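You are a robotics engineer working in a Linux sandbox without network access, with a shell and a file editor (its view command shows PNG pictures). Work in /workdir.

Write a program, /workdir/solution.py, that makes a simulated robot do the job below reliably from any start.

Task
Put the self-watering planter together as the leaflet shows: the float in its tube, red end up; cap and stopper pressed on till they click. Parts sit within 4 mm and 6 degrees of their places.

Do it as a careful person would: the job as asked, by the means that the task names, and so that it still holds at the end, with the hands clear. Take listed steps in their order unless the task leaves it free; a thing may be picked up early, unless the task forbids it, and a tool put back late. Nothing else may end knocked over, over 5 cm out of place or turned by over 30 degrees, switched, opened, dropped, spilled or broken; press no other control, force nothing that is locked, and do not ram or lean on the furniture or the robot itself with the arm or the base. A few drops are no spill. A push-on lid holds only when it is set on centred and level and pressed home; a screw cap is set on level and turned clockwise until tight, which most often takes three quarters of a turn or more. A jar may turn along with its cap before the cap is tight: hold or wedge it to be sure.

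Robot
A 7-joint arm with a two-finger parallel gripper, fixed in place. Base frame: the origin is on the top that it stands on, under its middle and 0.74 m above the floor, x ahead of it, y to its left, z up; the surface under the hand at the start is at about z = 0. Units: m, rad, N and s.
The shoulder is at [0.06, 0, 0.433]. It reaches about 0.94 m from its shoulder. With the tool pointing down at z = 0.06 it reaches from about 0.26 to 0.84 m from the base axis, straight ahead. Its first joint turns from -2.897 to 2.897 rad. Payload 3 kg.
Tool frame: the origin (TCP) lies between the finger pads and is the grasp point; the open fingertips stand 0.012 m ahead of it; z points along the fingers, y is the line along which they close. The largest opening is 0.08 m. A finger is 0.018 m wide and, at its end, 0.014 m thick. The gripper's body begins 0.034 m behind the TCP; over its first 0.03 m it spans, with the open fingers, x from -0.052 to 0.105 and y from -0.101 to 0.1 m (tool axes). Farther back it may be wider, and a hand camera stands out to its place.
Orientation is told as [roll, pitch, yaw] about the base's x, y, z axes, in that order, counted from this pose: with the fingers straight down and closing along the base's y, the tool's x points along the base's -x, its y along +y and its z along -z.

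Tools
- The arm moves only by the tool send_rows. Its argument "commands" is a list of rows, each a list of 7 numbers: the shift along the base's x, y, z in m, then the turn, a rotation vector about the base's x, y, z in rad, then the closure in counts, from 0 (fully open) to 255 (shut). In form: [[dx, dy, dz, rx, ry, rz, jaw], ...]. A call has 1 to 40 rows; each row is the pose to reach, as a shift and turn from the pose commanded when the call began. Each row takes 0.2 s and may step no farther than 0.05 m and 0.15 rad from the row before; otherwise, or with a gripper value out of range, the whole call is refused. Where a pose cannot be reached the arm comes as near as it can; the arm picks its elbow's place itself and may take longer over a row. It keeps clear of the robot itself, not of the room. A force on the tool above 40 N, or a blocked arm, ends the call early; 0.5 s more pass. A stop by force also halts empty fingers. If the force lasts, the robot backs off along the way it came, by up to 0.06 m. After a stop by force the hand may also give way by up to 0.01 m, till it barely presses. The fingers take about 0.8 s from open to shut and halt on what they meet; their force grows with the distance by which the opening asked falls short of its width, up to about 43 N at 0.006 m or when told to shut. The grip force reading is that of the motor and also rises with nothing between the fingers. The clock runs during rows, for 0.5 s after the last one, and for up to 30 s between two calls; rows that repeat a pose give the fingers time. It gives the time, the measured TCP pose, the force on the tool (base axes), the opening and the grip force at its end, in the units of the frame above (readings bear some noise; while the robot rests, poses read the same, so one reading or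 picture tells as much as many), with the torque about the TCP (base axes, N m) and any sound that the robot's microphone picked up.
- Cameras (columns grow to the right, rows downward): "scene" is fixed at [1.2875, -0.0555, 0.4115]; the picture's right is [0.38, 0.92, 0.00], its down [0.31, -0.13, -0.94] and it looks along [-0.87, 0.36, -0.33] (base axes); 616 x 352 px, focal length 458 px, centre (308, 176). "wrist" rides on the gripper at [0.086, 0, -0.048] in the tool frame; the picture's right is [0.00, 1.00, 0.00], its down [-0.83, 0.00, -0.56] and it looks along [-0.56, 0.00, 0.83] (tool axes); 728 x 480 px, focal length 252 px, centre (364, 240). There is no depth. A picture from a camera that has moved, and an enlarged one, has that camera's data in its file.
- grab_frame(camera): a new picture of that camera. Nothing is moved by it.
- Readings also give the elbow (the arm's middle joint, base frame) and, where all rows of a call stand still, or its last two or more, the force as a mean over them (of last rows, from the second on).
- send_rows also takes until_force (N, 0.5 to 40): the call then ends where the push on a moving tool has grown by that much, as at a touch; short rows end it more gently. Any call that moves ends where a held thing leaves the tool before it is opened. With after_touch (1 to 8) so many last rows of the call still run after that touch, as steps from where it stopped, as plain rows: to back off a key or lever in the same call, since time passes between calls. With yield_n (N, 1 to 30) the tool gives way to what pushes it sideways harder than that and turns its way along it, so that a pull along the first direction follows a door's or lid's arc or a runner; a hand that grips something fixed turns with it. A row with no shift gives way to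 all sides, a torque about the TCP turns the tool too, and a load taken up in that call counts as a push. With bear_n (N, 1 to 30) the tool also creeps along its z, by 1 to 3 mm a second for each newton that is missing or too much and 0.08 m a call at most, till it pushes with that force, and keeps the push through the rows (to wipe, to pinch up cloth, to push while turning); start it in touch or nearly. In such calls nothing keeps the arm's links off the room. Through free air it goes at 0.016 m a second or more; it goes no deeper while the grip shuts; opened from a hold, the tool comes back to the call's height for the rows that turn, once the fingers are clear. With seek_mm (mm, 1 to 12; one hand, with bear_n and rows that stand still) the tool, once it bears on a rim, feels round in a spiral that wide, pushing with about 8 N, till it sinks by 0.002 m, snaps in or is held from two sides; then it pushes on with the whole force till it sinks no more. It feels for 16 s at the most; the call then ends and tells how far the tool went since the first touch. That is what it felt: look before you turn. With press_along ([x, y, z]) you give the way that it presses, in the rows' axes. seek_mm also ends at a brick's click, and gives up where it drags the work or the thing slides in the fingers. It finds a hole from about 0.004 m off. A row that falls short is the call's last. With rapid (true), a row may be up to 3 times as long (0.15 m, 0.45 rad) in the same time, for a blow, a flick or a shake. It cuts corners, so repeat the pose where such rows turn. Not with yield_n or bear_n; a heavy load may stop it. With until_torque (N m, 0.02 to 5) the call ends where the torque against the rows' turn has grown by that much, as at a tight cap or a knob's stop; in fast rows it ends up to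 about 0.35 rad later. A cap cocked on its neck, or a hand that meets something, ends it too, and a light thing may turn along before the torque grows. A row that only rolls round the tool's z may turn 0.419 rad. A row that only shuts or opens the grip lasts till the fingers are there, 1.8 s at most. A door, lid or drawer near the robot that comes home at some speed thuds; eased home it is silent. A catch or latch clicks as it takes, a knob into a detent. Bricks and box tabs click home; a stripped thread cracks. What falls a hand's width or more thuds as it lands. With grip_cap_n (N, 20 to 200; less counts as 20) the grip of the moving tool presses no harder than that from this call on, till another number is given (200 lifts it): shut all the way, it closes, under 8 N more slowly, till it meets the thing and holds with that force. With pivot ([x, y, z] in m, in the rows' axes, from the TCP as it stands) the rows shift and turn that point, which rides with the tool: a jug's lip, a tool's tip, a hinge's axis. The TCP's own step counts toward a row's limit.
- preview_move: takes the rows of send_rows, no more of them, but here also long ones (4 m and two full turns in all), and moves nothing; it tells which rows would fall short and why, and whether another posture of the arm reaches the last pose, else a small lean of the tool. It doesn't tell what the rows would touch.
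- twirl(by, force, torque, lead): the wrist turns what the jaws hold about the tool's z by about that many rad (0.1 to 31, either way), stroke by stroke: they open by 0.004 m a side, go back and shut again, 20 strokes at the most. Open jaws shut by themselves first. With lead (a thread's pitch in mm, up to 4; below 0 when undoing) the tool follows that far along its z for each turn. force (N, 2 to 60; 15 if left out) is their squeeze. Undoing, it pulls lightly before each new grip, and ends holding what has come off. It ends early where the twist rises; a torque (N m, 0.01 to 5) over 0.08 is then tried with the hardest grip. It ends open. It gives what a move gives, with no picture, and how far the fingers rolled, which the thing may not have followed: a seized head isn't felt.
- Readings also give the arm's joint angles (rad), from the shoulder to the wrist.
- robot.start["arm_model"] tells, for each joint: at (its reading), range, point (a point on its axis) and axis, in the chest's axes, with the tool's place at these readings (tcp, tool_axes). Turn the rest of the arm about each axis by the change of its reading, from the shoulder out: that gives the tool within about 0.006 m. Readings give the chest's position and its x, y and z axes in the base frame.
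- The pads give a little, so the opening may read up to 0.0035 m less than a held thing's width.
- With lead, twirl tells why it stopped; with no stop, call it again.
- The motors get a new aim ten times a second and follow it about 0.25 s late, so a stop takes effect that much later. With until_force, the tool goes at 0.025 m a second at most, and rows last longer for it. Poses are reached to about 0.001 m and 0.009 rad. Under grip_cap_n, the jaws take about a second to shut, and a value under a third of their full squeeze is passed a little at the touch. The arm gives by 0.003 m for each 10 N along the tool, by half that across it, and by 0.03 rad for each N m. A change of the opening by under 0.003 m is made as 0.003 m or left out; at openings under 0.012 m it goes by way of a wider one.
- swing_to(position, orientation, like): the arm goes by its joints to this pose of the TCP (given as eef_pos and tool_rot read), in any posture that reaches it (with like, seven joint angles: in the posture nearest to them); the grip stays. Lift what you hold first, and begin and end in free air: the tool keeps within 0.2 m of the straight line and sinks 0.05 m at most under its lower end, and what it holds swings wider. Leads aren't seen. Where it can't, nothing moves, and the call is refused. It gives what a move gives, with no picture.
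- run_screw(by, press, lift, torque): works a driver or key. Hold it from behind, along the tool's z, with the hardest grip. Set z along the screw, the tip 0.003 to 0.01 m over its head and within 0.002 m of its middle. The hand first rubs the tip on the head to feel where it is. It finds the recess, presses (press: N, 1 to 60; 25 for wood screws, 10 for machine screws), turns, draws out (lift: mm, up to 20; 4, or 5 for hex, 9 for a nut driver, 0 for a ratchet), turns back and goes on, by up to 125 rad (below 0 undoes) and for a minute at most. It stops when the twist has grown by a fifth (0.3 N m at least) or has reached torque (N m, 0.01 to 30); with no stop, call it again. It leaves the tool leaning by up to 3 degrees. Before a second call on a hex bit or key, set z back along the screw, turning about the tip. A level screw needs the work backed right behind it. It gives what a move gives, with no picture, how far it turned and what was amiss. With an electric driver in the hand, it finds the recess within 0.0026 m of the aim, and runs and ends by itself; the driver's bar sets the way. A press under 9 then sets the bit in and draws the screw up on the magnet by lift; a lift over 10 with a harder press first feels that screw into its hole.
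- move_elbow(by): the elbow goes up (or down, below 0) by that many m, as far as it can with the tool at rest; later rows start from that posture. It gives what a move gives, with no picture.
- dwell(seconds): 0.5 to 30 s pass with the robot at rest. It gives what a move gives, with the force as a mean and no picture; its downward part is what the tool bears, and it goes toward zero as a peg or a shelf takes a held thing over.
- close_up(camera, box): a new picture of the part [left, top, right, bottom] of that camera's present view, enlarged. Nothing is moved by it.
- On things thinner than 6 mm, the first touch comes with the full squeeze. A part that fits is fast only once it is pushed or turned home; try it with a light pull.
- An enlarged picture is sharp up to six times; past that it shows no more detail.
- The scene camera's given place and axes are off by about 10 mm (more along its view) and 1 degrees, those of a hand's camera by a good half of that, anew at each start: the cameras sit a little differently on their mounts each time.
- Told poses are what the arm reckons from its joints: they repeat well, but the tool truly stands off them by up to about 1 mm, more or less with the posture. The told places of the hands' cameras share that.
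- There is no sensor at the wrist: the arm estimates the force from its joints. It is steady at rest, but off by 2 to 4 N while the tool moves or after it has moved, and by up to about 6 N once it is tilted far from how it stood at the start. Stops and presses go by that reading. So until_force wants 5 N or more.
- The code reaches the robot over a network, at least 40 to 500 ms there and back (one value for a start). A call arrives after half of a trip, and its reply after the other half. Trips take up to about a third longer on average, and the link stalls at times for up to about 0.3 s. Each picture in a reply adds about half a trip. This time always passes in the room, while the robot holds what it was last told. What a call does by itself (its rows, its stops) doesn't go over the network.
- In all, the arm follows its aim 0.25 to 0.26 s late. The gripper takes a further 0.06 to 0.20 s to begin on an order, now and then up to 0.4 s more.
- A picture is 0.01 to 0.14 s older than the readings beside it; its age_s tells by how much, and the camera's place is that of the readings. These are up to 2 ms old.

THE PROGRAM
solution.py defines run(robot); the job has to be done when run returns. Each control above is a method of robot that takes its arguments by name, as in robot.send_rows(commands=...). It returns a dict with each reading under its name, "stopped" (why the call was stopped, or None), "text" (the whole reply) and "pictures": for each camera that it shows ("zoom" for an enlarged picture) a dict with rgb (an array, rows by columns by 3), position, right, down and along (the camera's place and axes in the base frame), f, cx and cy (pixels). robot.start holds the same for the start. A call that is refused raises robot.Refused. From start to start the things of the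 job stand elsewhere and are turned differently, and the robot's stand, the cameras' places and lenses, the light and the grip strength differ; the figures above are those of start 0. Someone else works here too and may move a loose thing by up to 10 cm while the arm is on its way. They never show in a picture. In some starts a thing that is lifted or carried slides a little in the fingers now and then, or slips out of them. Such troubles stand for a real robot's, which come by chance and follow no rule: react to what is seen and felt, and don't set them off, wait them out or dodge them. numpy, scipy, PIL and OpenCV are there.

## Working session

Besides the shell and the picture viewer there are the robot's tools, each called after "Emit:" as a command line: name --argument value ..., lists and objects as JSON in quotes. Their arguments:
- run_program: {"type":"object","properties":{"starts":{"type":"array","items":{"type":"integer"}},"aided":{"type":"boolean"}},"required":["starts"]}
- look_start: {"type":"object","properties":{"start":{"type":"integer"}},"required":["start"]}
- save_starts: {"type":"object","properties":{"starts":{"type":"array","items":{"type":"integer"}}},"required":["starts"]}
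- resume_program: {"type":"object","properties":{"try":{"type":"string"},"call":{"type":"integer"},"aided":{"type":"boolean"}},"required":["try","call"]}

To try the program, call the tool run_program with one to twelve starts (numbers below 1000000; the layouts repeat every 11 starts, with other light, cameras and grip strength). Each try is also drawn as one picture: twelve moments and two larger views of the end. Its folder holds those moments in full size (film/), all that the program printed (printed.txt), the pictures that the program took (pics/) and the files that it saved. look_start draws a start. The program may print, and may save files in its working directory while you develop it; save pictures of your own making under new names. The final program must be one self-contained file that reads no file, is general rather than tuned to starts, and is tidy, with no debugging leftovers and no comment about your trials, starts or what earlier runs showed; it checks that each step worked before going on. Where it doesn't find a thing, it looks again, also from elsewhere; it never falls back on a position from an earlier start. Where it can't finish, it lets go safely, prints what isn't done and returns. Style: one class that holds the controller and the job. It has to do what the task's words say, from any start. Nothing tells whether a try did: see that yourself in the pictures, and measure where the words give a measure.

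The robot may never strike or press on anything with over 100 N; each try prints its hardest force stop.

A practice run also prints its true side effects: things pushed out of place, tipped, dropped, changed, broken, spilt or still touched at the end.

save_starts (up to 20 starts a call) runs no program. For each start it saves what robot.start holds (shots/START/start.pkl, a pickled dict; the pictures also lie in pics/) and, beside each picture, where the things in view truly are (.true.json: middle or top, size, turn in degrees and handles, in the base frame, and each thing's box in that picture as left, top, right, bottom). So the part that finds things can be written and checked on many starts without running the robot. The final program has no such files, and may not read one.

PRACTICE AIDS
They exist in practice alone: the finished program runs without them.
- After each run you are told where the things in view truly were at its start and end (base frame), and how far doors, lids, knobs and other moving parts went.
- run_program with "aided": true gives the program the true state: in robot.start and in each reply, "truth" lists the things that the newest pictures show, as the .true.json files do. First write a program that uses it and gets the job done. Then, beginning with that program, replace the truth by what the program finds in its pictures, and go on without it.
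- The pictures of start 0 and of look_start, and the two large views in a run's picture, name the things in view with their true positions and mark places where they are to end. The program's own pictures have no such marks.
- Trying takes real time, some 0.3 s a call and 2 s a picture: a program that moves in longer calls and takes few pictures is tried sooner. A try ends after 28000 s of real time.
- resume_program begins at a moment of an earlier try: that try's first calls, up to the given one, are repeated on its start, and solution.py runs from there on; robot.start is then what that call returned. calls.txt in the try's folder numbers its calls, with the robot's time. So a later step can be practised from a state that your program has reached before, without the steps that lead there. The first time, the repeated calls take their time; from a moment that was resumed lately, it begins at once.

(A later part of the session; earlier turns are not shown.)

```bash
cd /workdir && sed -n 1,420p src/d_job.py
```

```text
# ---------------------------------------------------------------- the job

POSE_SCALE = np.array([1, 1, 1, 0.15, 0.15, 0.15])
LEAST_RELEASE_COST = 1.0
WIDE_BERTH, NARROW_BERTH = 0.015, 0.004  # how far the hand keeps from things that are not of the job
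FEELING_SPOTS = np.vstack([np.zeros(3), ring(0.0017, 0, count=6), ring(0.0033, 0, count=12)])


def among(pose, poses):
    """How many of the poses are much like this one."""
    return sum(norm((pose - other) * POSE_SCALE) < 0.04 for other in poses)


def thing(number, kind):
    """place is where it was last known to be, origin where it was last taken from; carrier is what it is built into."""
    return SimpleNamespace(number=number, part=kind, place=None, origin=None, carrier=None, missing=True, takes=0)


def seat(kind, carrier, offset, depth=0.0, drop=(0, 0), clicks=False, rest=np.eye(4)):
    """Where a part goes in its carrier's frame, how deep it goes in, and from how far above it may be let go.

    Without a carrier it is a place on the table, where the part is to lie as rest tells.
    """
    return SimpleNamespace(part=kind, carrier=carrier, offset=frame(offset), depth=depth, drop=drop, clicks=clicks,
                           rest=rest)


def seat_place(target, spin=0.0):
    place = target.offset @ upright(0, 0, 0, spin) @ target.rest
    return target.carrier.place @ place if target.carrier else place


def askew(place, target):
    """How far a part at a place is turned in its seat."""
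    symmetry = target.carrier and target.part.symmetry
    return wrap(heading(place) - heading(seat_place(target)), symmetry) if symmetry else 0.0


class PlanterAssembler:
    def __init__(self, robot):
        self.robot = robot
        self.reading = robot.start
        self.pose = self.measured_pose(None)
        self.jaw = 0.0
        self.clicked = False
        picture = robot.start['pictures']['wrist']
        self.gains = colour_cast(picture['rgb'])
        self.mount = np.eye(4)
        self.camera = np.linalg.inv(tool_frame(self.pose)) @ make_view(picture, 1, self.mount).told
        self.things = [thing(*entry) for entry in enumerate((TROUGH, DECK, STOPPER, CAP, FLOAT, BOARD, TUBE,
                                                             BASKET, BASKET, SEEDLING, SEEDLING))]
        self.trough, self.deck, self.stopper, self.cap, self.float, self.board, self.tube = self.things[:7]
        self.clutter = np.zeros((0, 3))
        self.berth = WIDE_BERTH
        self.row = np.eye(4)
        self.bumps = []
        self.fumbles = []
        self.lowest = 0.0
        self.held = None
        self.grasp = None
        self.width = None

    # ------------------------------------------------------------ moving

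    def measured_pose(self, yaw):
        return pose_of(tool_frame(np.r_[self.reading['eef_pos'], self.reading['tool_rot'][::-1]]), yaw)

    def rows_to(self, poses):
        start, rows, before = tool_frame(self.pose), [], np.zeros(3)
        for tool in map(tool_frame, poses):
            rotvec = Rotation.from_matrix(tool[:3, :3] @ start[:3, :3].T).as_rotvec()
            laps = [rotvec * (1 + lap * 2 * np.pi / (norm(rotvec) + 1e-9)) for lap in (0, -1, 1)]
            before = min(laps, key=lambda option: norm(option - before))
            rows.append([float(value) for value in (*(tool[:3, 3] - start[:3, 3]), *before, self.jaw)])
        return rows

    def send(self, poses, **options):
        """One call of rows; True where the hand got to the last pose, with its load if it had one."""
        self.reading = self.robot.send_rows(commands=self.rows_to(poses), **options)
        self.clicked |= any(sound in str(self.reading.get('heard')) for sound in ('snap', 'click'))
        self.pose, stopped = self.measured_pose(self.pose[3]), self.reading['stopped']
        if self.held and (self.reading['finger_gap'] < self.width - 0.009 or 'left the' in str(stopped)):
            self.held.place, self.held.missing, self.held = self.load_place(), True, None
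            self.grip(self.width + 0.007)
            return False
        return not stopped and norm((self.pose - poses[-1]) * POSE_SCALE) < 0.008

    def move(self, poses, step=0.04, **options):
        """Goes through the poses, halting briefly at corners; False where it was stopped."""
        legs = [self.pose, *poses]
        rows = []
        for index, (a, b) in enumerate(itertools.pairwise(legs)):
            rows += spread([a, b], step, 0.12)
            ahead = (legs[index + 2] - b)[:3] if index + 2 < len(legs) else (a - b)[:3]
            if ahead @ (b - a)[:3] < 0.7 * norm(ahead) * norm((b - a)[:3]):
                rows.append(b)
        while rows:
            count = min(40, int((np.cumsum(abs(np.diff([self.pose, *rows], axis=0))[:, 3:].sum(1)) < 2.8).sum()))
            if not self.send(rows[:count], **options):
                return False
            rows = rows[count:]
        return True

    def follow(self, route):
        """Takes a route through free air; where the arm meets something, it backs off and shuns that place."""
        path, load = spread([self.pose, *route], 0.01, 0.05), self.held
        if self.move(route, 0.02 if load else 0.045):
            return True
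        if self.reading['stopped'] and self.held is load:
            index = int(np.argmin(norm((path - self.pose) * POSE_SCALE)))
            self.bumps.append(path[min(index + 2, len(path) - 1)])
            self.move([path[max(index - 6, 0)]], 0.02)
        return False

    def unwind(self):
        """Where the arm is wound round its pole, leans far back or has rolled its wrist over, swings it to rights.

        It does so in free air, well before the row if it can get there.
        """
        joints, wound = self.reading['joint angles'], behind_pole(self.reading['elbow'], self.pose[:3])
        if self.held or not (wound or joints[1] < -0.7 or abs(joints[4]) > 1.6 or joints[5] < -0.3):
            return
        if wound:
            self.follow(round_back(self.pose))
        rests = {bearing: SHOULDER + turn(bearing * UP) @ [0.42, 0, -0.1] for bearing in np.arange(-0.9, 1, 0.3)}
        here = azimuth(self.pose)
        bearings = sorted(rests, key=lambda at: max(local(self.row, rests[at])[1], -0.2) + 0.01 * abs(at - here))
        goals = (np.r_[swung(self.pose, to)[:2], max(self.pose[2], z), swung(self.pose, to)[3:]]
                 for to, z in ((bearings[0], 0.26), (bearings[0], 0.2), (bearings[0], 0.15), (here, 0.3)))
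        route = None if wound else next(filter(None, map(self.route_to, goals)), None)
        if route and self.follow(route) or self.pose[2] > 0.25:
            for bearing in bearings * (9 if wound else 1):
                if self.swing(rests[bearing], bearing):
                    break

    def swing(self, position, bearing):
        """Goes by the joints to an easy posture; False where the arm finds no way there."""
        try:
            self.reading = self.robot.swing_to(position=position.tolist(), orientation=[0, 0, float(bearing)],
                                               like=[float(bearing), *EASY_POSTURE])
        except self.robot.Refused:
            return False
        self.pose = self.measured_pose(None)
        return True

    def creep(self, pose, step, force):
        """Goes toward a pose till it touches something; a stop counts only once a second start gets no farther."""
        load = self.held
        for attempt in range(8):
            before = self.pose
            if self.move([before, pose], step, until_force=force + 2 * (attempt > 1)) or self.held is not load:
                return
            if attempt and norm((self.pose - before)[:3]) < 0.002 or norm((self.pose - pose)[:3]) < 0.005:
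                return

    def grip(self, opening):
        self.jaw = float(255 * (1 - min(opening, 0.08) / 0.08))
        self.send([self.pose])

    def in_reach(self, poses):
        try:
            return not self.robot.preview_move(commands=self.rows_to(poses)).get('would fall short')
        except self.robot.Refused:
            return False

    def load_place(self):
        return tool_frame(self.pose) @ self.grasp

    # ------------------------------------------------------------ planning

    def strain(self, pose):
        """As strain, but out of bounds too where the wrist would touch something, or the arm has met something."""
        wrist = wrist_balls(pose)
        barred = any(norm(self.clutter - ball[:3]).min(initial=ball[2]) < ball[3] for ball in wrist)
        if (wrist[:, 2] - wrist[:, 3]).min() < 0.15:
            barred |= any(distance(item.place, item.part.bounds, wrist, 0.06) < 0 for item in self.things
                          if not item.missing and item is not self.held)
        return strain(pose, self.row) + 2 * (barred or among(pose, self.bumps))

    def obstacles(self, without=(), near=None):
        points = np.vstack([ROBOT_SKIN] + [apply(item.place, item.part.skin) for item in self.things
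                                           if not item.missing and item not in (*without, self.held)])
        points = np.vstack([balls(points, 0.0), balls(self.clutter, self.berth)])
        return points if near is None else points[norm(points[:, :3] - near[:3]) < 0.33]

    def bodies(self, opening, load=None):
        """load: (part, its frame in the tool's) of what the hand carries."""
        return hand_bodies(opening, self.camera) + ([(load[1], load[0].bounds)] if load else [])

    def ground(self, point):
        """The level of what lies under a point."""
        tops = [(self.board, 0.009)] + [(self.deck, 0.063)] * bool(self.deck.carrier)
        return max([0.0] + [level for item, level in tops if not item.missing
                            and (abs(local(item.place, point[:3])) < item.part.bounds[0, 1])[:2].all()])

    def routes(self, start, goal, opening, load=None, without=()):
        """Ways between two poses, up, round and down, that keep clear of everything.

        The empty hand may pass the robot itself about as closely as it stands at the start.
        """
        obstacles, hand, loaded = self.obstacles(without), self.bodies(opening), self.bodies(opening, load)
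        if not load:
            obstacles[:len(ROBOT_SKIN), 3] = clearance(start, hand, obstacles[:len(ROBOT_SKIN)], floor=False) - 0.02
        least, bound = max(goal[2], self.lowest), max(1, self.strain(start) + 0.1)
        base = max(start[2], least)
        above = np.arange(base, max(base, 0.4) + 0.01, 0.015 if load else 0.03)
        below = np.arange(least, base - 0.03, 0.03)
        ceiling = next((z for z in np.arange(start[2], 0.5, 0.02)
                        if self.strain(np.r_[start[:2], z + 0.02, start[3:]]) >= bound), np.inf)
        for heights, detour in itertools.product((above, below), DETOURS):
            for height in heights:
                ends = [np.r_[pose[:2], height, pose[3:]] for pose in (start, goal)]
                middle = detour(*ends)
                ends[0][2] = min(height, ceiling)
                level = [ends[0], *middle, ends[1]]
                legs = (([ends[0], *level], loaded, 0.012),
                        ([start, ends[0]], loaded if height < base else hand, -0.001),
                        ([ends[1], goal], loaded, -0.001))
                if all(self.strain(pose) < bound and clearance(pose, bodies, obstacles) > room
                       for leg, bodies, room in legs for pose in spread(leg, 0.02, 0.15)):
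                    yield [*level, goal]
                    break

    def route_to(self, goal, then=(), first=()):
        """A way to a pose, by those in first, after which the arm can also follow the poses in then; or None."""
        start, load = [self.pose, *first][-1], self.held and (self.held.part, self.grasp)
        routes = ([*first, *route] for route in self.routes(start, goal, self.reading['finger_gap'], load))
        return next((route for route in routes if self.in_reach([*route, *then])), None)

    def low_way(self, goal):
        """Poses that take the load toward a goal at about its present level, so that it would not fall far."""
        obstacles, bodies, ways = self.obstacles(), self.bodies(self.width, (self.held.part, self.grasp)), [[self.pose]]

        def free(pose):
            return self.strain(pose) < 0.8 and clearance(pose, bodies, obstacles) > 0.012

        def cost(way):
            return norm((way[-1] - goal) * [1, 1, 0, 0.04, 0.04, 0.04]) + 2 * way[-1][2]

        for rise, aside, angles in itertools.product((0, 0.02), (0, 0.05, 0.1, 0.15), (goal[3:], self.pose[3:])):
            start = shifted(self.pose, rise * UP)
            ways.append([self.pose, start])
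            for corner in (start, np.r_[goal[:2], start[2], angles]):
                leg = [ways[-1][-1], shifted(corner, -aside * self.row[:3, 1])]
                ways[-1].append([leg[0], *itertools.takewhile(free, spread(leg, 0.02, 0.15))][-1])
        return min(ways, key=cost)[1:]

    def approaches(self, pose, bodies, obstacles, floor=True):
        """(clearance, direction) of the better of two ways to leave a pose: straight up, or back along the fingers."""
        least = clearance(pose, bodies, obstacles, 0.012, floor)
        if least < 0.001:
            return least, UP
        ways = []
        for way in (UP, -tool_frame(pose)[:3, 2]):
            ways.append((min(least, *(clearance(shifted(pose, way * back), bodies, obstacles, 0.012)
                                      for back in (0.012, 0.026, 0.04, 0.055, 0.07))), way))
            if ways[-1][0] > least - 0.001:
                break
        return max(ways, key=lambda entry: entry[0])

    def holds(self, item):
        """The ways to take a thing, each with a cost."""
        kind, found = item.part, []
        obstacles, others = (self.obstacles(without, item.place[:3, 3]) for without in ([], [item]))
        for hold in grips(kind, item.place, self.ground(apply(item.place, kind.middle))):
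            effort = self.strain(hold.pose)
            for spare in (0.018, 0.009) if effort < 1 else ():
                opening = min(hold.span + spare, 0.08)
                room, way = self.approaches(hold.pose, self.bodies(opening), obstacles)
                if room > 0.001:
                    room = clearance(hold.pose, self.bodies(opening), others, 0.012)
                    cost = (hold.cost + 3 * effort ** 2 + 30 * (0.018 - spare) + 0.012 / (room + 0.001)
                            + 0.1 * abs(hold.pose[3] - self.pose[3]) + 1.5 * among(hold.pose, self.fumbles))
                    found.append(SimpleNamespace(**{**vars(hold), 'cost': cost}, opening=opening, way=way, release=None,
                                                 hover=shifted(hold.pose, 0.055 * way)))
                    if room > 0.008:
                        break
        return found

    def releases(self, item, grasp, width, target, yaw):
        """The ways to put a thing that is held so into its seat, the cheapest first; yaw is the hand's before.

        Only with a thing that is in the hand already may the fingers graze it as they leave.
        """
        kind, found = item.part, []
        obstacles = self.obstacles([item], seat_place(target)[:3, 3])
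        drops = np.linspace(*target.drop, min(int(np.ptp(target.drop) / 0.003), 6) + 1)
        for spin in np.arange(48) * np.pi / 24 if kind is not DECK or not target.carrier else [0]:
            place = seat_place(target, spin)
            home = pose_of(place @ np.linalg.inv(grasp))
            if abs(home[4:]).max() > 1.2 or self.strain(home) > 1:
                continue
            if not target.carrier and distance(place, kind.bounds, obstacles) < 0.012:
                continue
            for graze, drop, spare in itertools.product((0.001, 0.006) if item is self.held else (0.001,), drops,
                                                        (0.018, 0.007) if kind is SEEDLING else (0.007,)):
                pose, bodies = shifted(home, drop * UP), self.bodies(width + spare)
                room = clearance(pose, bodies, obstacles, 0.012)
                if room > 0.0015:
                    own = [balls(apply(tool_frame(at) @ grasp, kind.skin), -graze) for at in (pose, home)]
                    free, way = self.approaches(pose, bodies, np.vstack([obstacles, *own]))
                    if free > 0.001:
                        cost = (3 * self.strain(pose) ** 2 + 0.012 / (room + 0.001) + 100 * (drop - drops[0])
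                                + 0.25 * abs(pose[3] - yaw) + 5 * (abs(askew(place, target)) > 0.1)
                                + 2 * (graze > 0.001))
                        found.append(SimpleNamespace(pose=pose, way=way, spin=spin, drop=drop, opening=width + spare,
                                                     hover=shifted(home, (target.depth + 0.025) * UP), cost=cost))
                        break
        return sorted(found, key=lambda release: release.cost)

    def way_out(self, item, hold):
        """Poses that lift a grasped thing, out from under the robot's plate if need be; or None."""
        pose = hold.pose
        if item.part is not DECK:
            return [shifted(pose, (0.045 if item.part in (TUBE, FLOAT) else 0.018) * UP)]
        if norm(self.trough.place[:2, 3] - pose[:2]) < 0.1:
            return [shifted(pose, 0.05 * UP)]
        obstacles, loaded = self.obstacles([item], pose), self.bodies(hold.width, (item.part, hold.grasp))

        def judge(cell, path):
            step = pose + np.r_[cell * [0.01, 0.01, 0.014, 0.08], 0, 0]
            room = clearance(step, loaded, obstacles, 0.012) if cell[2] > 0 and self.strain(step) < 1 else 0
            return (-step[2] - 4 * room, step) if room > (0.004 if path else 0.001) else None

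        return next((path for path in best_first([(0, 0, 1, 0)], judge, 900) if path[-1][2] > pose[2] + 0.09), None)

    def plan(self, item, target, holds):
        """The cheapest hold with which the arm can take a thing to its seat, with the way there; or None."""
        holds, known, tries = [copy.copy(hold) for hold in holds], {}, 0
        while holds and tries < 30:
            hold = min(holds, key=lambda option: option.cost)
            if hold.release is None:
                key = tuple(hold.grasp[:3].round(3).flat)
                if key not in known:
                    known[key] = self.releases(item, hold.grasp, hold.width, target, hold.pose[3])
                if known[key]:
                    hold.release = known[key][0]
                    hold.cost += hold.release.cost - LEAST_RELEASE_COST
                    continue
            else:
                tries, hold.target = tries + 1, target
                if self.complete(item, hold):
                    return hold
                for other in holds:
                    other.cost += 1.5 * (norm((other.pose - hold.pose)[3:5] * [1, 2]) < 0.3)
            holds = [other for other in holds if other is not hold]
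        return None

    def complete(self, item, hold):
        """Finds the ways to a hold and from there to its release; False where the arm can't follow any."""
        hold.lift = self.way_out(item, hold)
        if hold.lift:
            onward = self.routes(hold.lift[-1], hold.release.hover, hold.width, (item.part, hold.grasp), [item])
            for hold.route, carry in zip(self.routes(self.pose, hold.hover, hold.opening), itertools.cycle(onward)):
                if self.in_reach([*hold.route, hold.pose, *hold.lift, *carry, hold.release.pose]):
                    return True
        return False

    def tow_paths(self, hole):
        """Ways to drag the lying deck by a hole, first those that leave its neck in the open and in reach."""
        place, bodies, others = self.deck.place, self.bodies(0.08), self.obstacles([self.deck])
        robot_skin, around = cKDTree(ROBOT_SKIN), cKDTree(others[:, :2])
        tight = distance(place, DECK.bounds, others, 0.012) - 0.004

        def judge(cell, path):
            where = apply(place, [hole, 0, 0])[:2] + 0.012 * cell[:2]
            pose = pose_of(tool_frame(hooked(*where, *0.12 * cell[2:])), path[-1].pose[3] if path else None)
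            deck = towed(path[-1].deck if path else place, hole, where)
            if (not 0.3 < abs(pose[5]) < 0.65 or self.strain(pose) > 0.9 or wrist_bend(pose) < 0.15
                    or clearance(pose, bodies, others[:0]) < 0.001 or robot_skin.query(arm_joints(pose)[1])[0] < 0.074
                    or path and climbs(pose, unit(np.r_[where - path[-1].where, 0]))):
                return None
            room = (clearance(pose, bodies, others, floor=False) if path
                    else self.approaches(pose, bodies, others, floor=False)[0])
            if room < 0.007 or distance(deck, DECK.bounds, others) < tight:
                return None
            lack = max(0.075 - around.query(deck[:2, 3])[0], 0) + 0.3 * max(abs(azimuth(deck[:2, 3])) - 2.3, 0)
            return lack - 2 * room, SimpleNamespace(pose=pose, where=where, deck=deck, lack=lack)

        starts, paths = itertools.product([0], [0], range(52), range(-4, 6), (-5, -4, -3, 3, 4, 5)), []
        for path in best_first(starts, judge, 9000):
            paths.append(path)
            if not path[-1].lack:
                break
        return sorted((path for path in paths if path[0].lack - path[-1].lack > 0.02), key=lambda path: path[-1].lack)

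    def plan_tow(self, hole):
        """The best way in which the arm can drag the deck to where the hand has room to take its neck; or None."""
        bodies, others, barred = self.bodies(0.08), self.obstacles([self.deck]), []
        for path in self.tow_paths(hole):
            pose, *drag = (step.pose for step in path)
            if len(barred) > 15 or any(among(step.pose, barred) for step in path):
                continue
            (_, way), (room, back) = (self.approaches(at, bodies, others, False) for at in (pose, drag[-1]))
            if room < 0.007:
                continue
            hover, stages = shifted(pose, 0.055 * way), [pose, *drag[::4], drag[-1]]
            route = self.route_to(hover, stages)
            if route:
                return SimpleNamespace(pose=pose, hover=hover, route=route, lift=drag, way=back, opening=0.08,
                                       target=None, spot=[hole, 0, 0], trail=[step.deck for step in path])
            route = self.route_to(hover, [pose])
            barred.append(next((stage for count, stage in enumerate(stages, 1)
                                if not (route and self.in_reach(route + stages[:count]))), pose))
        return None

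    def ways_into_open(self, item):
        """(gain in room, length, direction) of the straight ways along which a lying thing is free to be pushed."""
        skin, others = apply(item.place, item.part.skin), self.obstacles([item], item.place[:3, 3])
        walls = others[others[:, 2] > self.ground(skin.mean(0)) + 0.005]
        around, tight = cKDTree(walls[:, :2]), min(distance(item.place, item.part.bounds, walls), 0) - 0.004

        def free(shift):
            return distance(frame(shift) @ item.place, item.part.bounds, walls) > tight

        def worth(shift):
            room = np.quantile(around.query((skin + shift)[:, :2])[0], 0.8)
            return min(room, 0.09) - 0.1 * norm(shift) - max(0, norm((skin.mean(0) + shift - SHOULDER)[:2]) - 0.62)
```

```bash
cd /workdir && sed -n 420,800p src/d_job.py
```

```text
            return min(room, 0.09) - 0.1 * norm(shift) - max(0, norm((skin.mean(0) + shift - SHOULDER)[:2]) - 0.62)

        for angle in np.arctan2(item.place[1, 2], item.place[0, 2]) + np.arange(12) * np.pi / 6:
            way = turn(angle * UP)[:, 0]
            shift = max(itertools.takewhile(free, np.outer(np.arange(0, 0.13, 0.01), way)), key=worth, default=0 * way)
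            if norm(shift) > 0.015:
                yield worth(shift) - worth(0 * way), norm(shift), way

    def plan_shove(self, item):
        """A way to get a lying thing into the open with the shut fingers; or None.

        They push it, best along its axis. Where they can't get behind it, they press on it and roll it out.
        """
        kind, place, bodies, strokes = item.part, item.place, self.bodies(0), []
        everything, others = (self.obstacles(without, place[:3, 3]) for without in ([], [item]))
        for gain, length, way in self.ways_into_open(item):
            axial = abs(way @ place[:3, 2])
            strokes.append((gain * (1 + axial ** 4), (length + 0.006) * way, 0,
                            functools.partial(shoving, kind, place, way, self.ground(apply(place, kind.middle)))))
            strokes += [(gain * (0.6 - 0.3 * axial + back), 0.04 * way, 0.007,
                         functools.partial(rolling, kind, place, way, back)) for back in (0.007, 0.002)]
        for _, shift, sink, start in sorted(strokes, key=lambda stroke: -stroke[0]):
            options = []
            for angles in itertools.product(np.arange(24) * np.pi / 12, (0, 0.3, -0.3, 0.6), (0, 0.3, -0.3)):
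                pose = pose_of(tool_frame(start(angles)))
                path = [pose, shifted(pose, -sink * UP), shifted(pose, shift - sink * UP)]
                if max(map(self.strain, path[1:])) < 1:
                    room, back = self.approaches(pose, bodies, everything)
                    if room > 0.001 and all(clearance(step, bodies, others) > 0.001 for step in spread(path, 0.02, 1)):
                        cost = self.strain(pose) + abs(pose[4:]).sum() + 0.005 / room + among(pose, self.fumbles)
                        options.append((cost, path, back))
            for _, (pose, *path), back in sorted(options, key=lambda option: option[0])[:10]:
                room, out = self.approaches(path[-1], bodies, others)
                route = room > 0.001 and self.route_to(shifted(pose, 0.055 * back), [pose, path[-1]])
                if route:
                    path = spread([pose, *path], 0.004, 1)
                    trail = [frame((step - pose)[:3] * [1, 1, 0] * (0.4 if sink else 0.9)) @ place
                             for step in (pose, *path)]
                    return SimpleNamespace(pose=pose, hover=route[-1], route=route, lift=path, way=out, opening=0,
                                           target=None, spot=kind.middle, trail=trail)
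        return None

    def plans(self, item, target):
        """Holds for a thing: to take it to its seat, if one is given, or to where it can be taken better.

        A fallen thing is first stood up on the table, unless it is one that topples there.
        """
        holds, asides = self.holds(item), [] if item.carrier else self.free_seats(item)
        stand_up = tilt(item.place) > 0.5 and item.part is not STOPPER and item.takes < 4
        early = sum(stand_up and tilt(aside.rest) < 0.1 for aside in asides)
        yield from (self.plan(item, aside, holds) for aside in asides[:early])
        direct = target and self.plan(item, target, holds)
        cramped = item is self.deck and item.place[2, 3] < 0.003 and not (direct and direct.cost < 7)
        yield from map(self.plan_tow, (GAUGE_HOLE, *BASKET_HOLES) if cramped else ())
        yield direct
        yield from (self.plan(item, aside, holds) for aside in asides[early:])

    def hindrances(self, item):
        """The loose things that are in the way of a thing's grips, first those that bar the most."""
        loose = [other for other in self.things if other.part.stances and not other.carrier and not other.missing]
        fixed = self.obstacles(loose, item.place[:3, 3])
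        holds = [(hold.pose, self.bodies(hold.span + 0.009))
                 for hold in grips(item.part, item.place, self.ground(apply(item.place, item.part.middle)))]
        holds = [hold for hold in holds if self.strain(hold[0]) < 1 and self.approaches(*hold, fixed)[0] > 0.001]
        near = [other for other in loose if other is not item and norm((other.place - item.place)[:3, 3]) < 0.2]
        counts = [sum(self.approaches(*hold, skin)[0] < 0.002 for hold in holds)
                  for skin in (balls(apply(other.place, other.part.skin), 0.0) for other in near)]
        return [near[index] for index in np.argsort(counts)[::-1] if counts[index]]

    def free_seats(self, item):
        """Places on the bare table before the row to put a thing down: more upright if it can be, else as it lay."""
        around = cKDTree(self.obstacles([item])[:, :2])
        middle = local(self.row, self.trough.place[:3, 3])[0]
        points = [apply(self.row, [middle + along, -0.19, 0]) for along in np.arange(-0.3, 0.5, 0.025)]
        points = sorted((point for point in points if around.query(point[:2])[0] > 0.085),
                        key=lambda point: abs(norm((point - SHOULDER)[:2]) - 0.47))
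        points = points[:1] + [point for point in points if norm(point - points[0]) > 0.07][:1]
        rests = [np.eye(4)]
        if tilt(item.place) > 2.3:
            rests = [on_side(item.part, side) for side in (1, -1)] + [laid(item.part, angle) for angle in (1.9, -1.9)]
        if tilt(item.place) > 0.3:
            rests.append(grounded(item.part, canonical(item.part, item.place)[:3, :3]))
        return [seat(item.part, None, point, 0.01, (0, 0.009), rest=rest) for rest in rests for point in points]

    # ------------------------------------------------------------ looking

    def look(self, around=None):
        """A picture of the wrist camera, enlarged to the given points if there are any."""
        tool = tool_frame(self.pose)
        if around is None:
            picture = self.robot.grab_frame(camera='wrist')['pictures']['wrist']
        else:
            whole = self.robot.start['pictures']['wrist']
            size = np.array(whole['rgb'].shape[1::-1])
            lens = SimpleNamespace(eye=tool @ self.camera @ self.mount, f=whole['f'], centre=size / 2)
            pixels = project(lens, around)
            low, high = np.clip(pixels.min(0) - 25, 0, size - 120), np.clip(pixels.max(0) + 25, 120, size)
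            picture = self.robot.close_up(camera='wrist', box=[int(edge) for edge in (*low, *high)])['pictures']['zoom']
        view = make_view(picture, self.gains, self.mount)
        view.tool = tool
        covers = [(tool, finger_boxes(self.reading['finger_gap'])), (np.eye(4), [MOUNTING_PLATE, POLE])]
        return screened(view, covers + [(self.board.place, [RACK])] * (not self.board.missing))

    def hover_over(self, point, range_, yaw=None, lean=0.4):
        """Brings the camera to look at a point from about that far; that lean of the hand looks straight down."""
        self.unwind()
        sight = self.camera[:3, :3] @ np.array([0, -0.2, 0.98])
        obstacles, options = self.obstacles(), []
        bodies = self.bodies(0.08, self.held and (self.held.part, self.grasp))
        for angles in itertools.product(np.arange(24) * np.pi / 12, (0.4, 0.2, 0.0, -0.2, -0.4, 0.6)):
            tool = tool_frame(np.array([0, 0, 0, *angles, 0]))
            tool[:3, 3] = point[:3] - apply(tool, self.camera[:3, 3] + range_ * sight)
            tool[2, 3] = max(tool[2, 3], self.lowest)
            pose = pose_of(tool)
            if self.strain(pose) < 0.8 and clearance(pose, bodies, obstacles, 0.04) > 0.03:
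                turning = 0.25 * abs(pose[3] - self.pose[3]) if yaw is None else abs(wrap(pose[3] - yaw))
                options.append((2 * abs(pose[4] - lean) + self.strain(pose) + turning, pose))
        routes = (self.route_to(pose) for _, pose in sorted(options, key=lambda option: option[0])[:12])
        route = next(filter(None, routes), None)
        return route is not None and self.follow(route)

    def candidates(self, view, item, rests, near, radius):
        """(support, place) of what resembles a thing in a view and is no other thing, the best first."""
        others = [other.place[:3, 3] for other in self.things
                  if other is not item and other.part is item.part and not other.missing]
        ground = self.ground if item.part.size[0] < 0.1 else lambda point: 0.0
        return [(quality, place) for quality, place in detect(view, item.part, rests, near, radius, ground)
                if all(norm(other - place[:3, 3]) > 0.025 for other in others)]

    def adopt(self, view, item, near, radius):
        """Searches a view for a standing thing that isn't where it was, or hasn't been seen yet."""
        kind = item.part
        for quality, place in self.candidates(view, item, standing(kind), near, radius)[:1]:
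            if quality > kind.sure:
                item.place = settled(view, kind, place, self.ground(place[:3, 3]) if kind.size[0] < 0.1 else 0.0)
                item.missing = False
                return True
        return False

    def confirm(self, view, item, slack=0.0):
        """The place near its last one, or slack farther, at which a view shows a loose thing; or None."""
        give = (0.005, 0.005, 0, 0, 0, 0.1 if item.part.symmetry or tilt(item.place) > 0.5 else 0)
        shifts = np.vstack([np.zeros(3), ring(slack, 0, count=6 * bool(slack))])
        fits = [align([view], item.part, frame(shift) @ item.place, give) for shift in shifts]
        quality = np.array([support(view, item.part, fit) for fit in fits])
        best = np.argmax(quality - 0.05 * shifts.any(1))
        return fits[best] if quality[best] > 0.6 * item.part.sure else None

    def refresh(self, view, wanted):
        """Measures the wanted thing, and follows the other loose things that were moved; False where it isn't shown."""
        shown = False
        self.follow_board(view)
        for item in self.things:
            if item.carrier or item is self.held or item.part in (TROUGH, BOARD):
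                continue
            if item.place is None:
                self.adopt(view, item, view.eye[:3, 3], 0.25)
            elif norm(item.place[:3, 3] - view.eye[:3, 3]) < 0.45 and outline(view, item.part, item.place).share > 0.4:
                place = None if item.missing else self.confirm(view, item, 0.005 * (item is wanted))
                if place is not None and item is wanted:
                    item.place, shown = place, True
                elif place is None and (item.missing or contrast(view, item.part, item.place)[0] < 0.1):
                    adopted = item.part is not TUBE and self.adopt(view, item, item.place[:3, 3], 0.13)
                    shown |= adopted and item is wanted
        return shown

    def follow_board(self, view):
        """Takes note where a view shows that the board was moved, with the tube that stands in its rack."""
        before = self.board.place
        if (self.board.missing or norm(before[:3, 3] - view.eye[:3, 3]) > 0.45
                or outline(view, BOARD, before).share < 0.5 or contrast(view, BOARD, before)[0] > 0.55):
            return
        for quality, place in detect(view, BOARD, standing(BOARD), before[:3, 3], 0.13)[:1]:
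            place = align([view], BOARD, settled(view, BOARD, place, 0), (0.005, 0.005, 0, 0, 0, 0.03))
            if quality > BOARD.sure and contrast(view, BOARD, place)[0] > contrast(view, BOARD, before)[0] + 0.25:
                self.board.place = turned_like(place, before)
                if norm(self.tube.place[:3, 3] - apply(before, TUBE_SOCKET)) < 0.005:
                    self.tube.place = self.board.place @ frame(TUBE_SOCKET)

    def stations(self):
        """Points of the table to look at: along the line of work that the scene camera shows, then all in reach."""
        picture = self.robot.grab_frame(camera='scene')['pictures']['scene']
        view = make_view(picture, colour_cast(picture['rgb']), np.eye(4))
        troughs = detect(view, TROUGH, standing(TROUGH), SHOULDER, 0.8)
        trough = troughs[0][1] if troughs else upright(*self.pose[:2], 0, azimuth(self.pose) + np.pi / 2)
        boards = [found for side in (-0.3, 0.3)
                  for found in detect(view, BOARD, standing(BOARD), apply(trough, [side, 0, 0]), 0.12)]
        quality, board = max(boards, key=lambda found: found[0], default=(0, None))
        self.set_row(board if quality > BOARD.sure else trough, 0.02)
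        along = self.row[:3, 0] * np.sign(self.row[:3, 0] @ (trough[:3, 3] - SHOULDER))
        yield from (trough[:3, 3] * [1, 1, 0] + side * along for side in (0, -0.3, 0.3))
        grid = [SHOULDER * [1, 1, 0] + turn(angle * UP)[:, 0] * radius
                for angle in np.arange(-2.2, 2.3, 0.55) for radius in (0.38, 0.65)]
        yield from sorted(grid, key=lambda point: norm(point - trough[:3, 3]))[:9]

    def set_row(self, place, margin=0.0):
        place = upright(*place[:2, 3], 0, heading(place) + np.pi * (local(place, SHOULDER)[1] > 0))
        self.row = place @ frame((0, -margin, 0))

    def survey(self):
        """Finds all things and what stands around them, and calibrates the camera on the way."""
        self.grip(0.08)
        pairs, views, sides = [], [], [1.6, 3.1]
        for count, point in enumerate(self.stations(), 1):
            self.lowest = 0.3
            if self.hover_over(point, 0.42):
                first = self.look()
                aside = [shifted(self.pose, side * tool_frame(self.pose)[:3, 1]) for side in (0.04, -0.04)]
                self.follow([min(aside, key=lambda pose: self.strain(pose) + local(self.row, pose[:3])[1])])
                pairs.append((first, self.look()))
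                views += pairs[-1]
                self.study(views, first)
            self.lowest = 0.0
            if count < 3:
                continue
            self.clutter = self.unexplained(pairs)
            for yaw in list(sides) if count == 3 or not self.board.missing else ():
                point = point if self.board.missing else self.board.place[:3, 3]
                if self.hover_over(point, 0.3, azimuth(point) + yaw):
                    if not self.board.missing:
                        sides.remove(yaw)
                    views.append(self.look())
                    self.study(views, views[-1])
                    self.clutter = self.unexplained(pairs)
            if not any(item.missing for item in self.things):
                return

    def study(self, views, view):
        """Looks for the things still missing in a new view, and fits the camera's mount to all that is known."""
        for item in self.things:
            if item.missing and item.part not in (BOARD, TUBE):
                self.adopt(view, item, view.eye[:3, 3], 0.35)
        self.forget_strays()
        if (self.board.missing and not self.float.missing
                and self.adopt(view, self.board, self.float.place[:3, 3], 0.15)):
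            self.board.place = min((self.board.place @ upright(0, 0, 0, flip) for flip in (0, np.pi)),
                                   key=lambda place: norm(apply(place, RACK[0]) - self.float.place[:3, 3]))
        if not self.board.missing:
            self.set_row(self.board.place)
            if self.tube.missing:
                self.tube.place = self.board.place @ frame(TUBE_SOCKET)
                self.tube.missing = self.confirm(view, self.tube) is None
        known = [(item, [other for other in views if norm(other.eye[:3, 3] - item.place[:3, 3]) < 0.55] or [view])
                 for item in self.things if not (item.missing or item.carrier or item is self.deck.carrier)]
        for item, near in known:
            if item.part not in (TROUGH, BOARD, DECK):
                level = self.ground(item.place[:3, 3])
                item.place = settled(near[-1], item.part, item.place, min(level, 0.009))
        sightings = [entry for entry in known if entry[0].part in (DECK, STOPPER, CAP, BASKET) or len(known) < 5]
        if sightings and not self.deck.carrier:
            self.mount = calibrate(sightings, self.mount)
        for other in views:
            other.eye = other.told @ self.mount
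        for item, near in known:
            give = (0.01, 0.01, 0, 0, 0, 0.05 * bool(item.part.symmetry))
            item.place = align(near, item.part, item.place, give, 0.008)

    def forget_strays(self):
        """The small parts come together on one board: a find far from the others is a picture on the leaflet."""
        finds = [item for item in self.things
                 if item.part not in (TROUGH, BOARD, DECK) and not (item.missing or item.carrier)]
        if len(finds) > 2:
            middle = np.median([item.place[:3, 3] for item in finds], 0)
            for item in finds:
                if norm(item.place[:3, 3] - middle) > 0.35:
                    item.place, item.missing = None, True

    def unexplained(self, pairs):
        """The raised points in pairs of views that belong to no known thing, each with a column down to the table."""
        points = np.vstack([np.zeros((0, 3))] + [raised_points(*pair) for pair in pairs])
        known = [apply(item.place, item.part.skin) for item in self.things if not item.missing]
        points = points[cKDTree(np.vstack([ROBOT_SKIN, *known])[:, :2]).query(points[:, :2])[0] > 0.04]
        columns = [points[points[:, 2] > drop] - drop * UP for drop in np.arange(0, 0.4, 0.025)]
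        return np.unique(np.round(np.vstack(columns) / 0.012), axis=0) * 0.012

    def find(self, item):
        """Looks for a loose thing, however it lies: from above its last place, then from round about."""
        if item.place is None:
            self.survey()
            return not item.missing
        kind, last = item.part, apply(item.place, item.part.middle) * [1, 1, 0]
        former = [item.place] * int(apply(item.place, kind.skin)[:, 2].min() < self.ground(last) + 0.005)
        former += [item.origin] * (item.origin is not None)
        item.missing, self.lowest, finds, tried = True, 0.16, [], []
        self.grip(0.08)
        for point in self.search_points(last, [place[:3, 3] * [1, 1, 0] for place in former]):
            if not self.hover_over(point, 0.3):
                continue
            view = self.look_for(item)
            hints = self.hints(view, item, point, 0.2)
            for place in former:
                place = align([view], kind, place, (0.003, 0.003, 0, 0, 0, 0.1 * bool(kind.symmetry)), 0.005)
                near = norm(place[:2, 3] - point[:2]) < 0.05
                hints += [(max(support(view, kind, place), 0.5 * kind.sure * near), place, apply(place, kind.middle))]
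            hints = [hint for hint in hints if all(norm(hint[2] - spot) > 0.02 for spot in tried)]
            quality, _, point = max(hints, key=lambda hint: hint[0], default=(0, None, None))
            if quality > 0.4 * kind.sure:
                sides = self.side_views(item, point)
                hints += [hint for side in sides for hint in self.hints(side, item, point, 0.03)]
                places = [turned_like(place, item.place) if kind.holes else place for quality, place, middle in hints
                          if quality > 0.4 * kind.sure and norm(middle - point) < 0.05]
                finds.append(locate([view, *sides], kind, places, self.ground))
                tried.append(point)
                if finds[-1][0] > 0.85 * kind.sure:
                    break
        quality, place = max(finds, key=lambda find: find[0], default=(0, None))
        if quality > 0.6 * kind.sure:
            item.place, item.missing = place, False
        self.lowest = 0.0
        return not item.missing

    def hints(self, view, item, near, radius):
        """(support, place, middle) of all in a view that resembles a thing, standing or fallen."""
        return [(quality, place, apply(place, item.part.middle)) for rests in (standing(item.part), *fallen(item.part))
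                for quality, place in self.candidates(view, item, rests, near, radius)]

    def search_points(self, last, likely):
        """Points of the table to search: round a thing's last place, the likely ones, then all along the row."""
        shifts = ((0, 0), (0, -0.16), (0.16, 0), (-0.16, 0), (0, 0.1))
        points = [last + self.row[:3, :2] @ shift for shift in shifts] + likely
        grid = [apply(self.row, [along, across, 0]) * [1, 1, 0]
                for along in np.arange(-0.9, 1, 0.2) for across in (-0.5, -0.32, -0.14, 0.1)]
        return points + sorted((point for point in grid if 0.25 < norm((point - SHOULDER)[:2]) < 0.8
                                and norm(points - point).min() > 0.1), key=lambda point: norm(point - last))[:14]

    def look_for(self, item, around=None):
        """A picture in which no other thing passes for this one."""
        others = [(other.part.seated if other.carrier else other.part, other.place) for other in self.things
                  if other is not item and not other.missing]
        return blinded(self.look(around), {colour for _, colour in item.part.solids} & COLOURS.keys(), others)

    def side_views(self, item, point):
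        """Two near pictures of a point, from different sides."""
        around = point + CUBE * (0.035 + item.part.bounds[0, 1].max()) * [1, 1, 0.3]
        yaws = sorted(azimuth(point) + np.array([-0.2, 1.8]), key=lambda yaw: abs(yaw - self.pose[3]))
        return [self.look_for(item, around) for yaw in yaws if self.hover_over(point, 0.22, yaw, 0.0)]

    def find_planter(self):
        """Measures the trough from above, by its deck once that is in; it looks farther where it was moved."""
        base = self.deck if self.deck.carrier else self.trough
        looks = base.part.seated
        for range_, yaw in ((0.25, None), (0.34, heading(base.place)), (0.3, heading(base.place) + np.pi)):
            lean = max(self.pose[4], 0) if self.held else 0.4
            if not self.hover_over(np.r_[base.place[:2, 3], 0.07], range_, yaw, lean):
                continue
            view = self.uncovered(self.look())
            place = align([view], looks, base.place, (0.005, 0.005, 0, 0, 0, 0.03))
            found = [(support(view, looks, place), place)]
            if found[0][0] < 0.7:
                level = base.place[2, 3]
                found += [(quality, settled(view, looks, place, level)) for quality, place in
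                          detect(view, looks, standing(looks), base.place[:3, 3], 0.14, lambda point: level)]
            quality, place = max(found, key=lambda entry: entry[0])
            if quality > 0.5:
                place = turned_like(place, base.place)
                if (base is self.trough and not self.held
                        and self.hover_over(place[:3, 3] + 0.07 * UP, 0.25, self.pose[3] + np.pi)):
                    place = align([view, self.look()], looks, place, (0.005, 0.005, 0, 0, 0, 0.03))
                if not self.held or norm(place[:3, 3] - base.place[:3, 3]) > 0.008:
                    self.shift_assembly(self.trough, place @ np.linalg.inv(base.place) @ self.trough.place)
                return True
        return False

    def uncovered(self, view):
        """The view, knowing what the load and the things built into the deck hide of it."""
        covers = [(item.place, item.part.bounds) for item in self.things if item.carrier and item is not self.deck]
        return screened(view, covers + ([(self.load_place(), self.held.part.bounds)] if self.held else []))

    def shift_assembly(self, base, place):
        """Puts a thing at a new place, along with all that is built into it."""
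        change = place @ np.linalg.inv(base.place)
        for item in self.things:
            if item.carrier is base:
                self.shift_assembly(item, change @ item.place)
        base.place = place

    def sight_planter(self, view):
        """False where a view tells that the planter was moved; once the deck is in, its place is refined as well."""
        view, trough = self.uncovered(view), self.trough.place
        if not self.deck.carrier:
            share, fit = outline(view, TROUGH, trough).share, align([view], TROUGH, trough, (0.002, 0.002, 0, 0, 0, 0))
```

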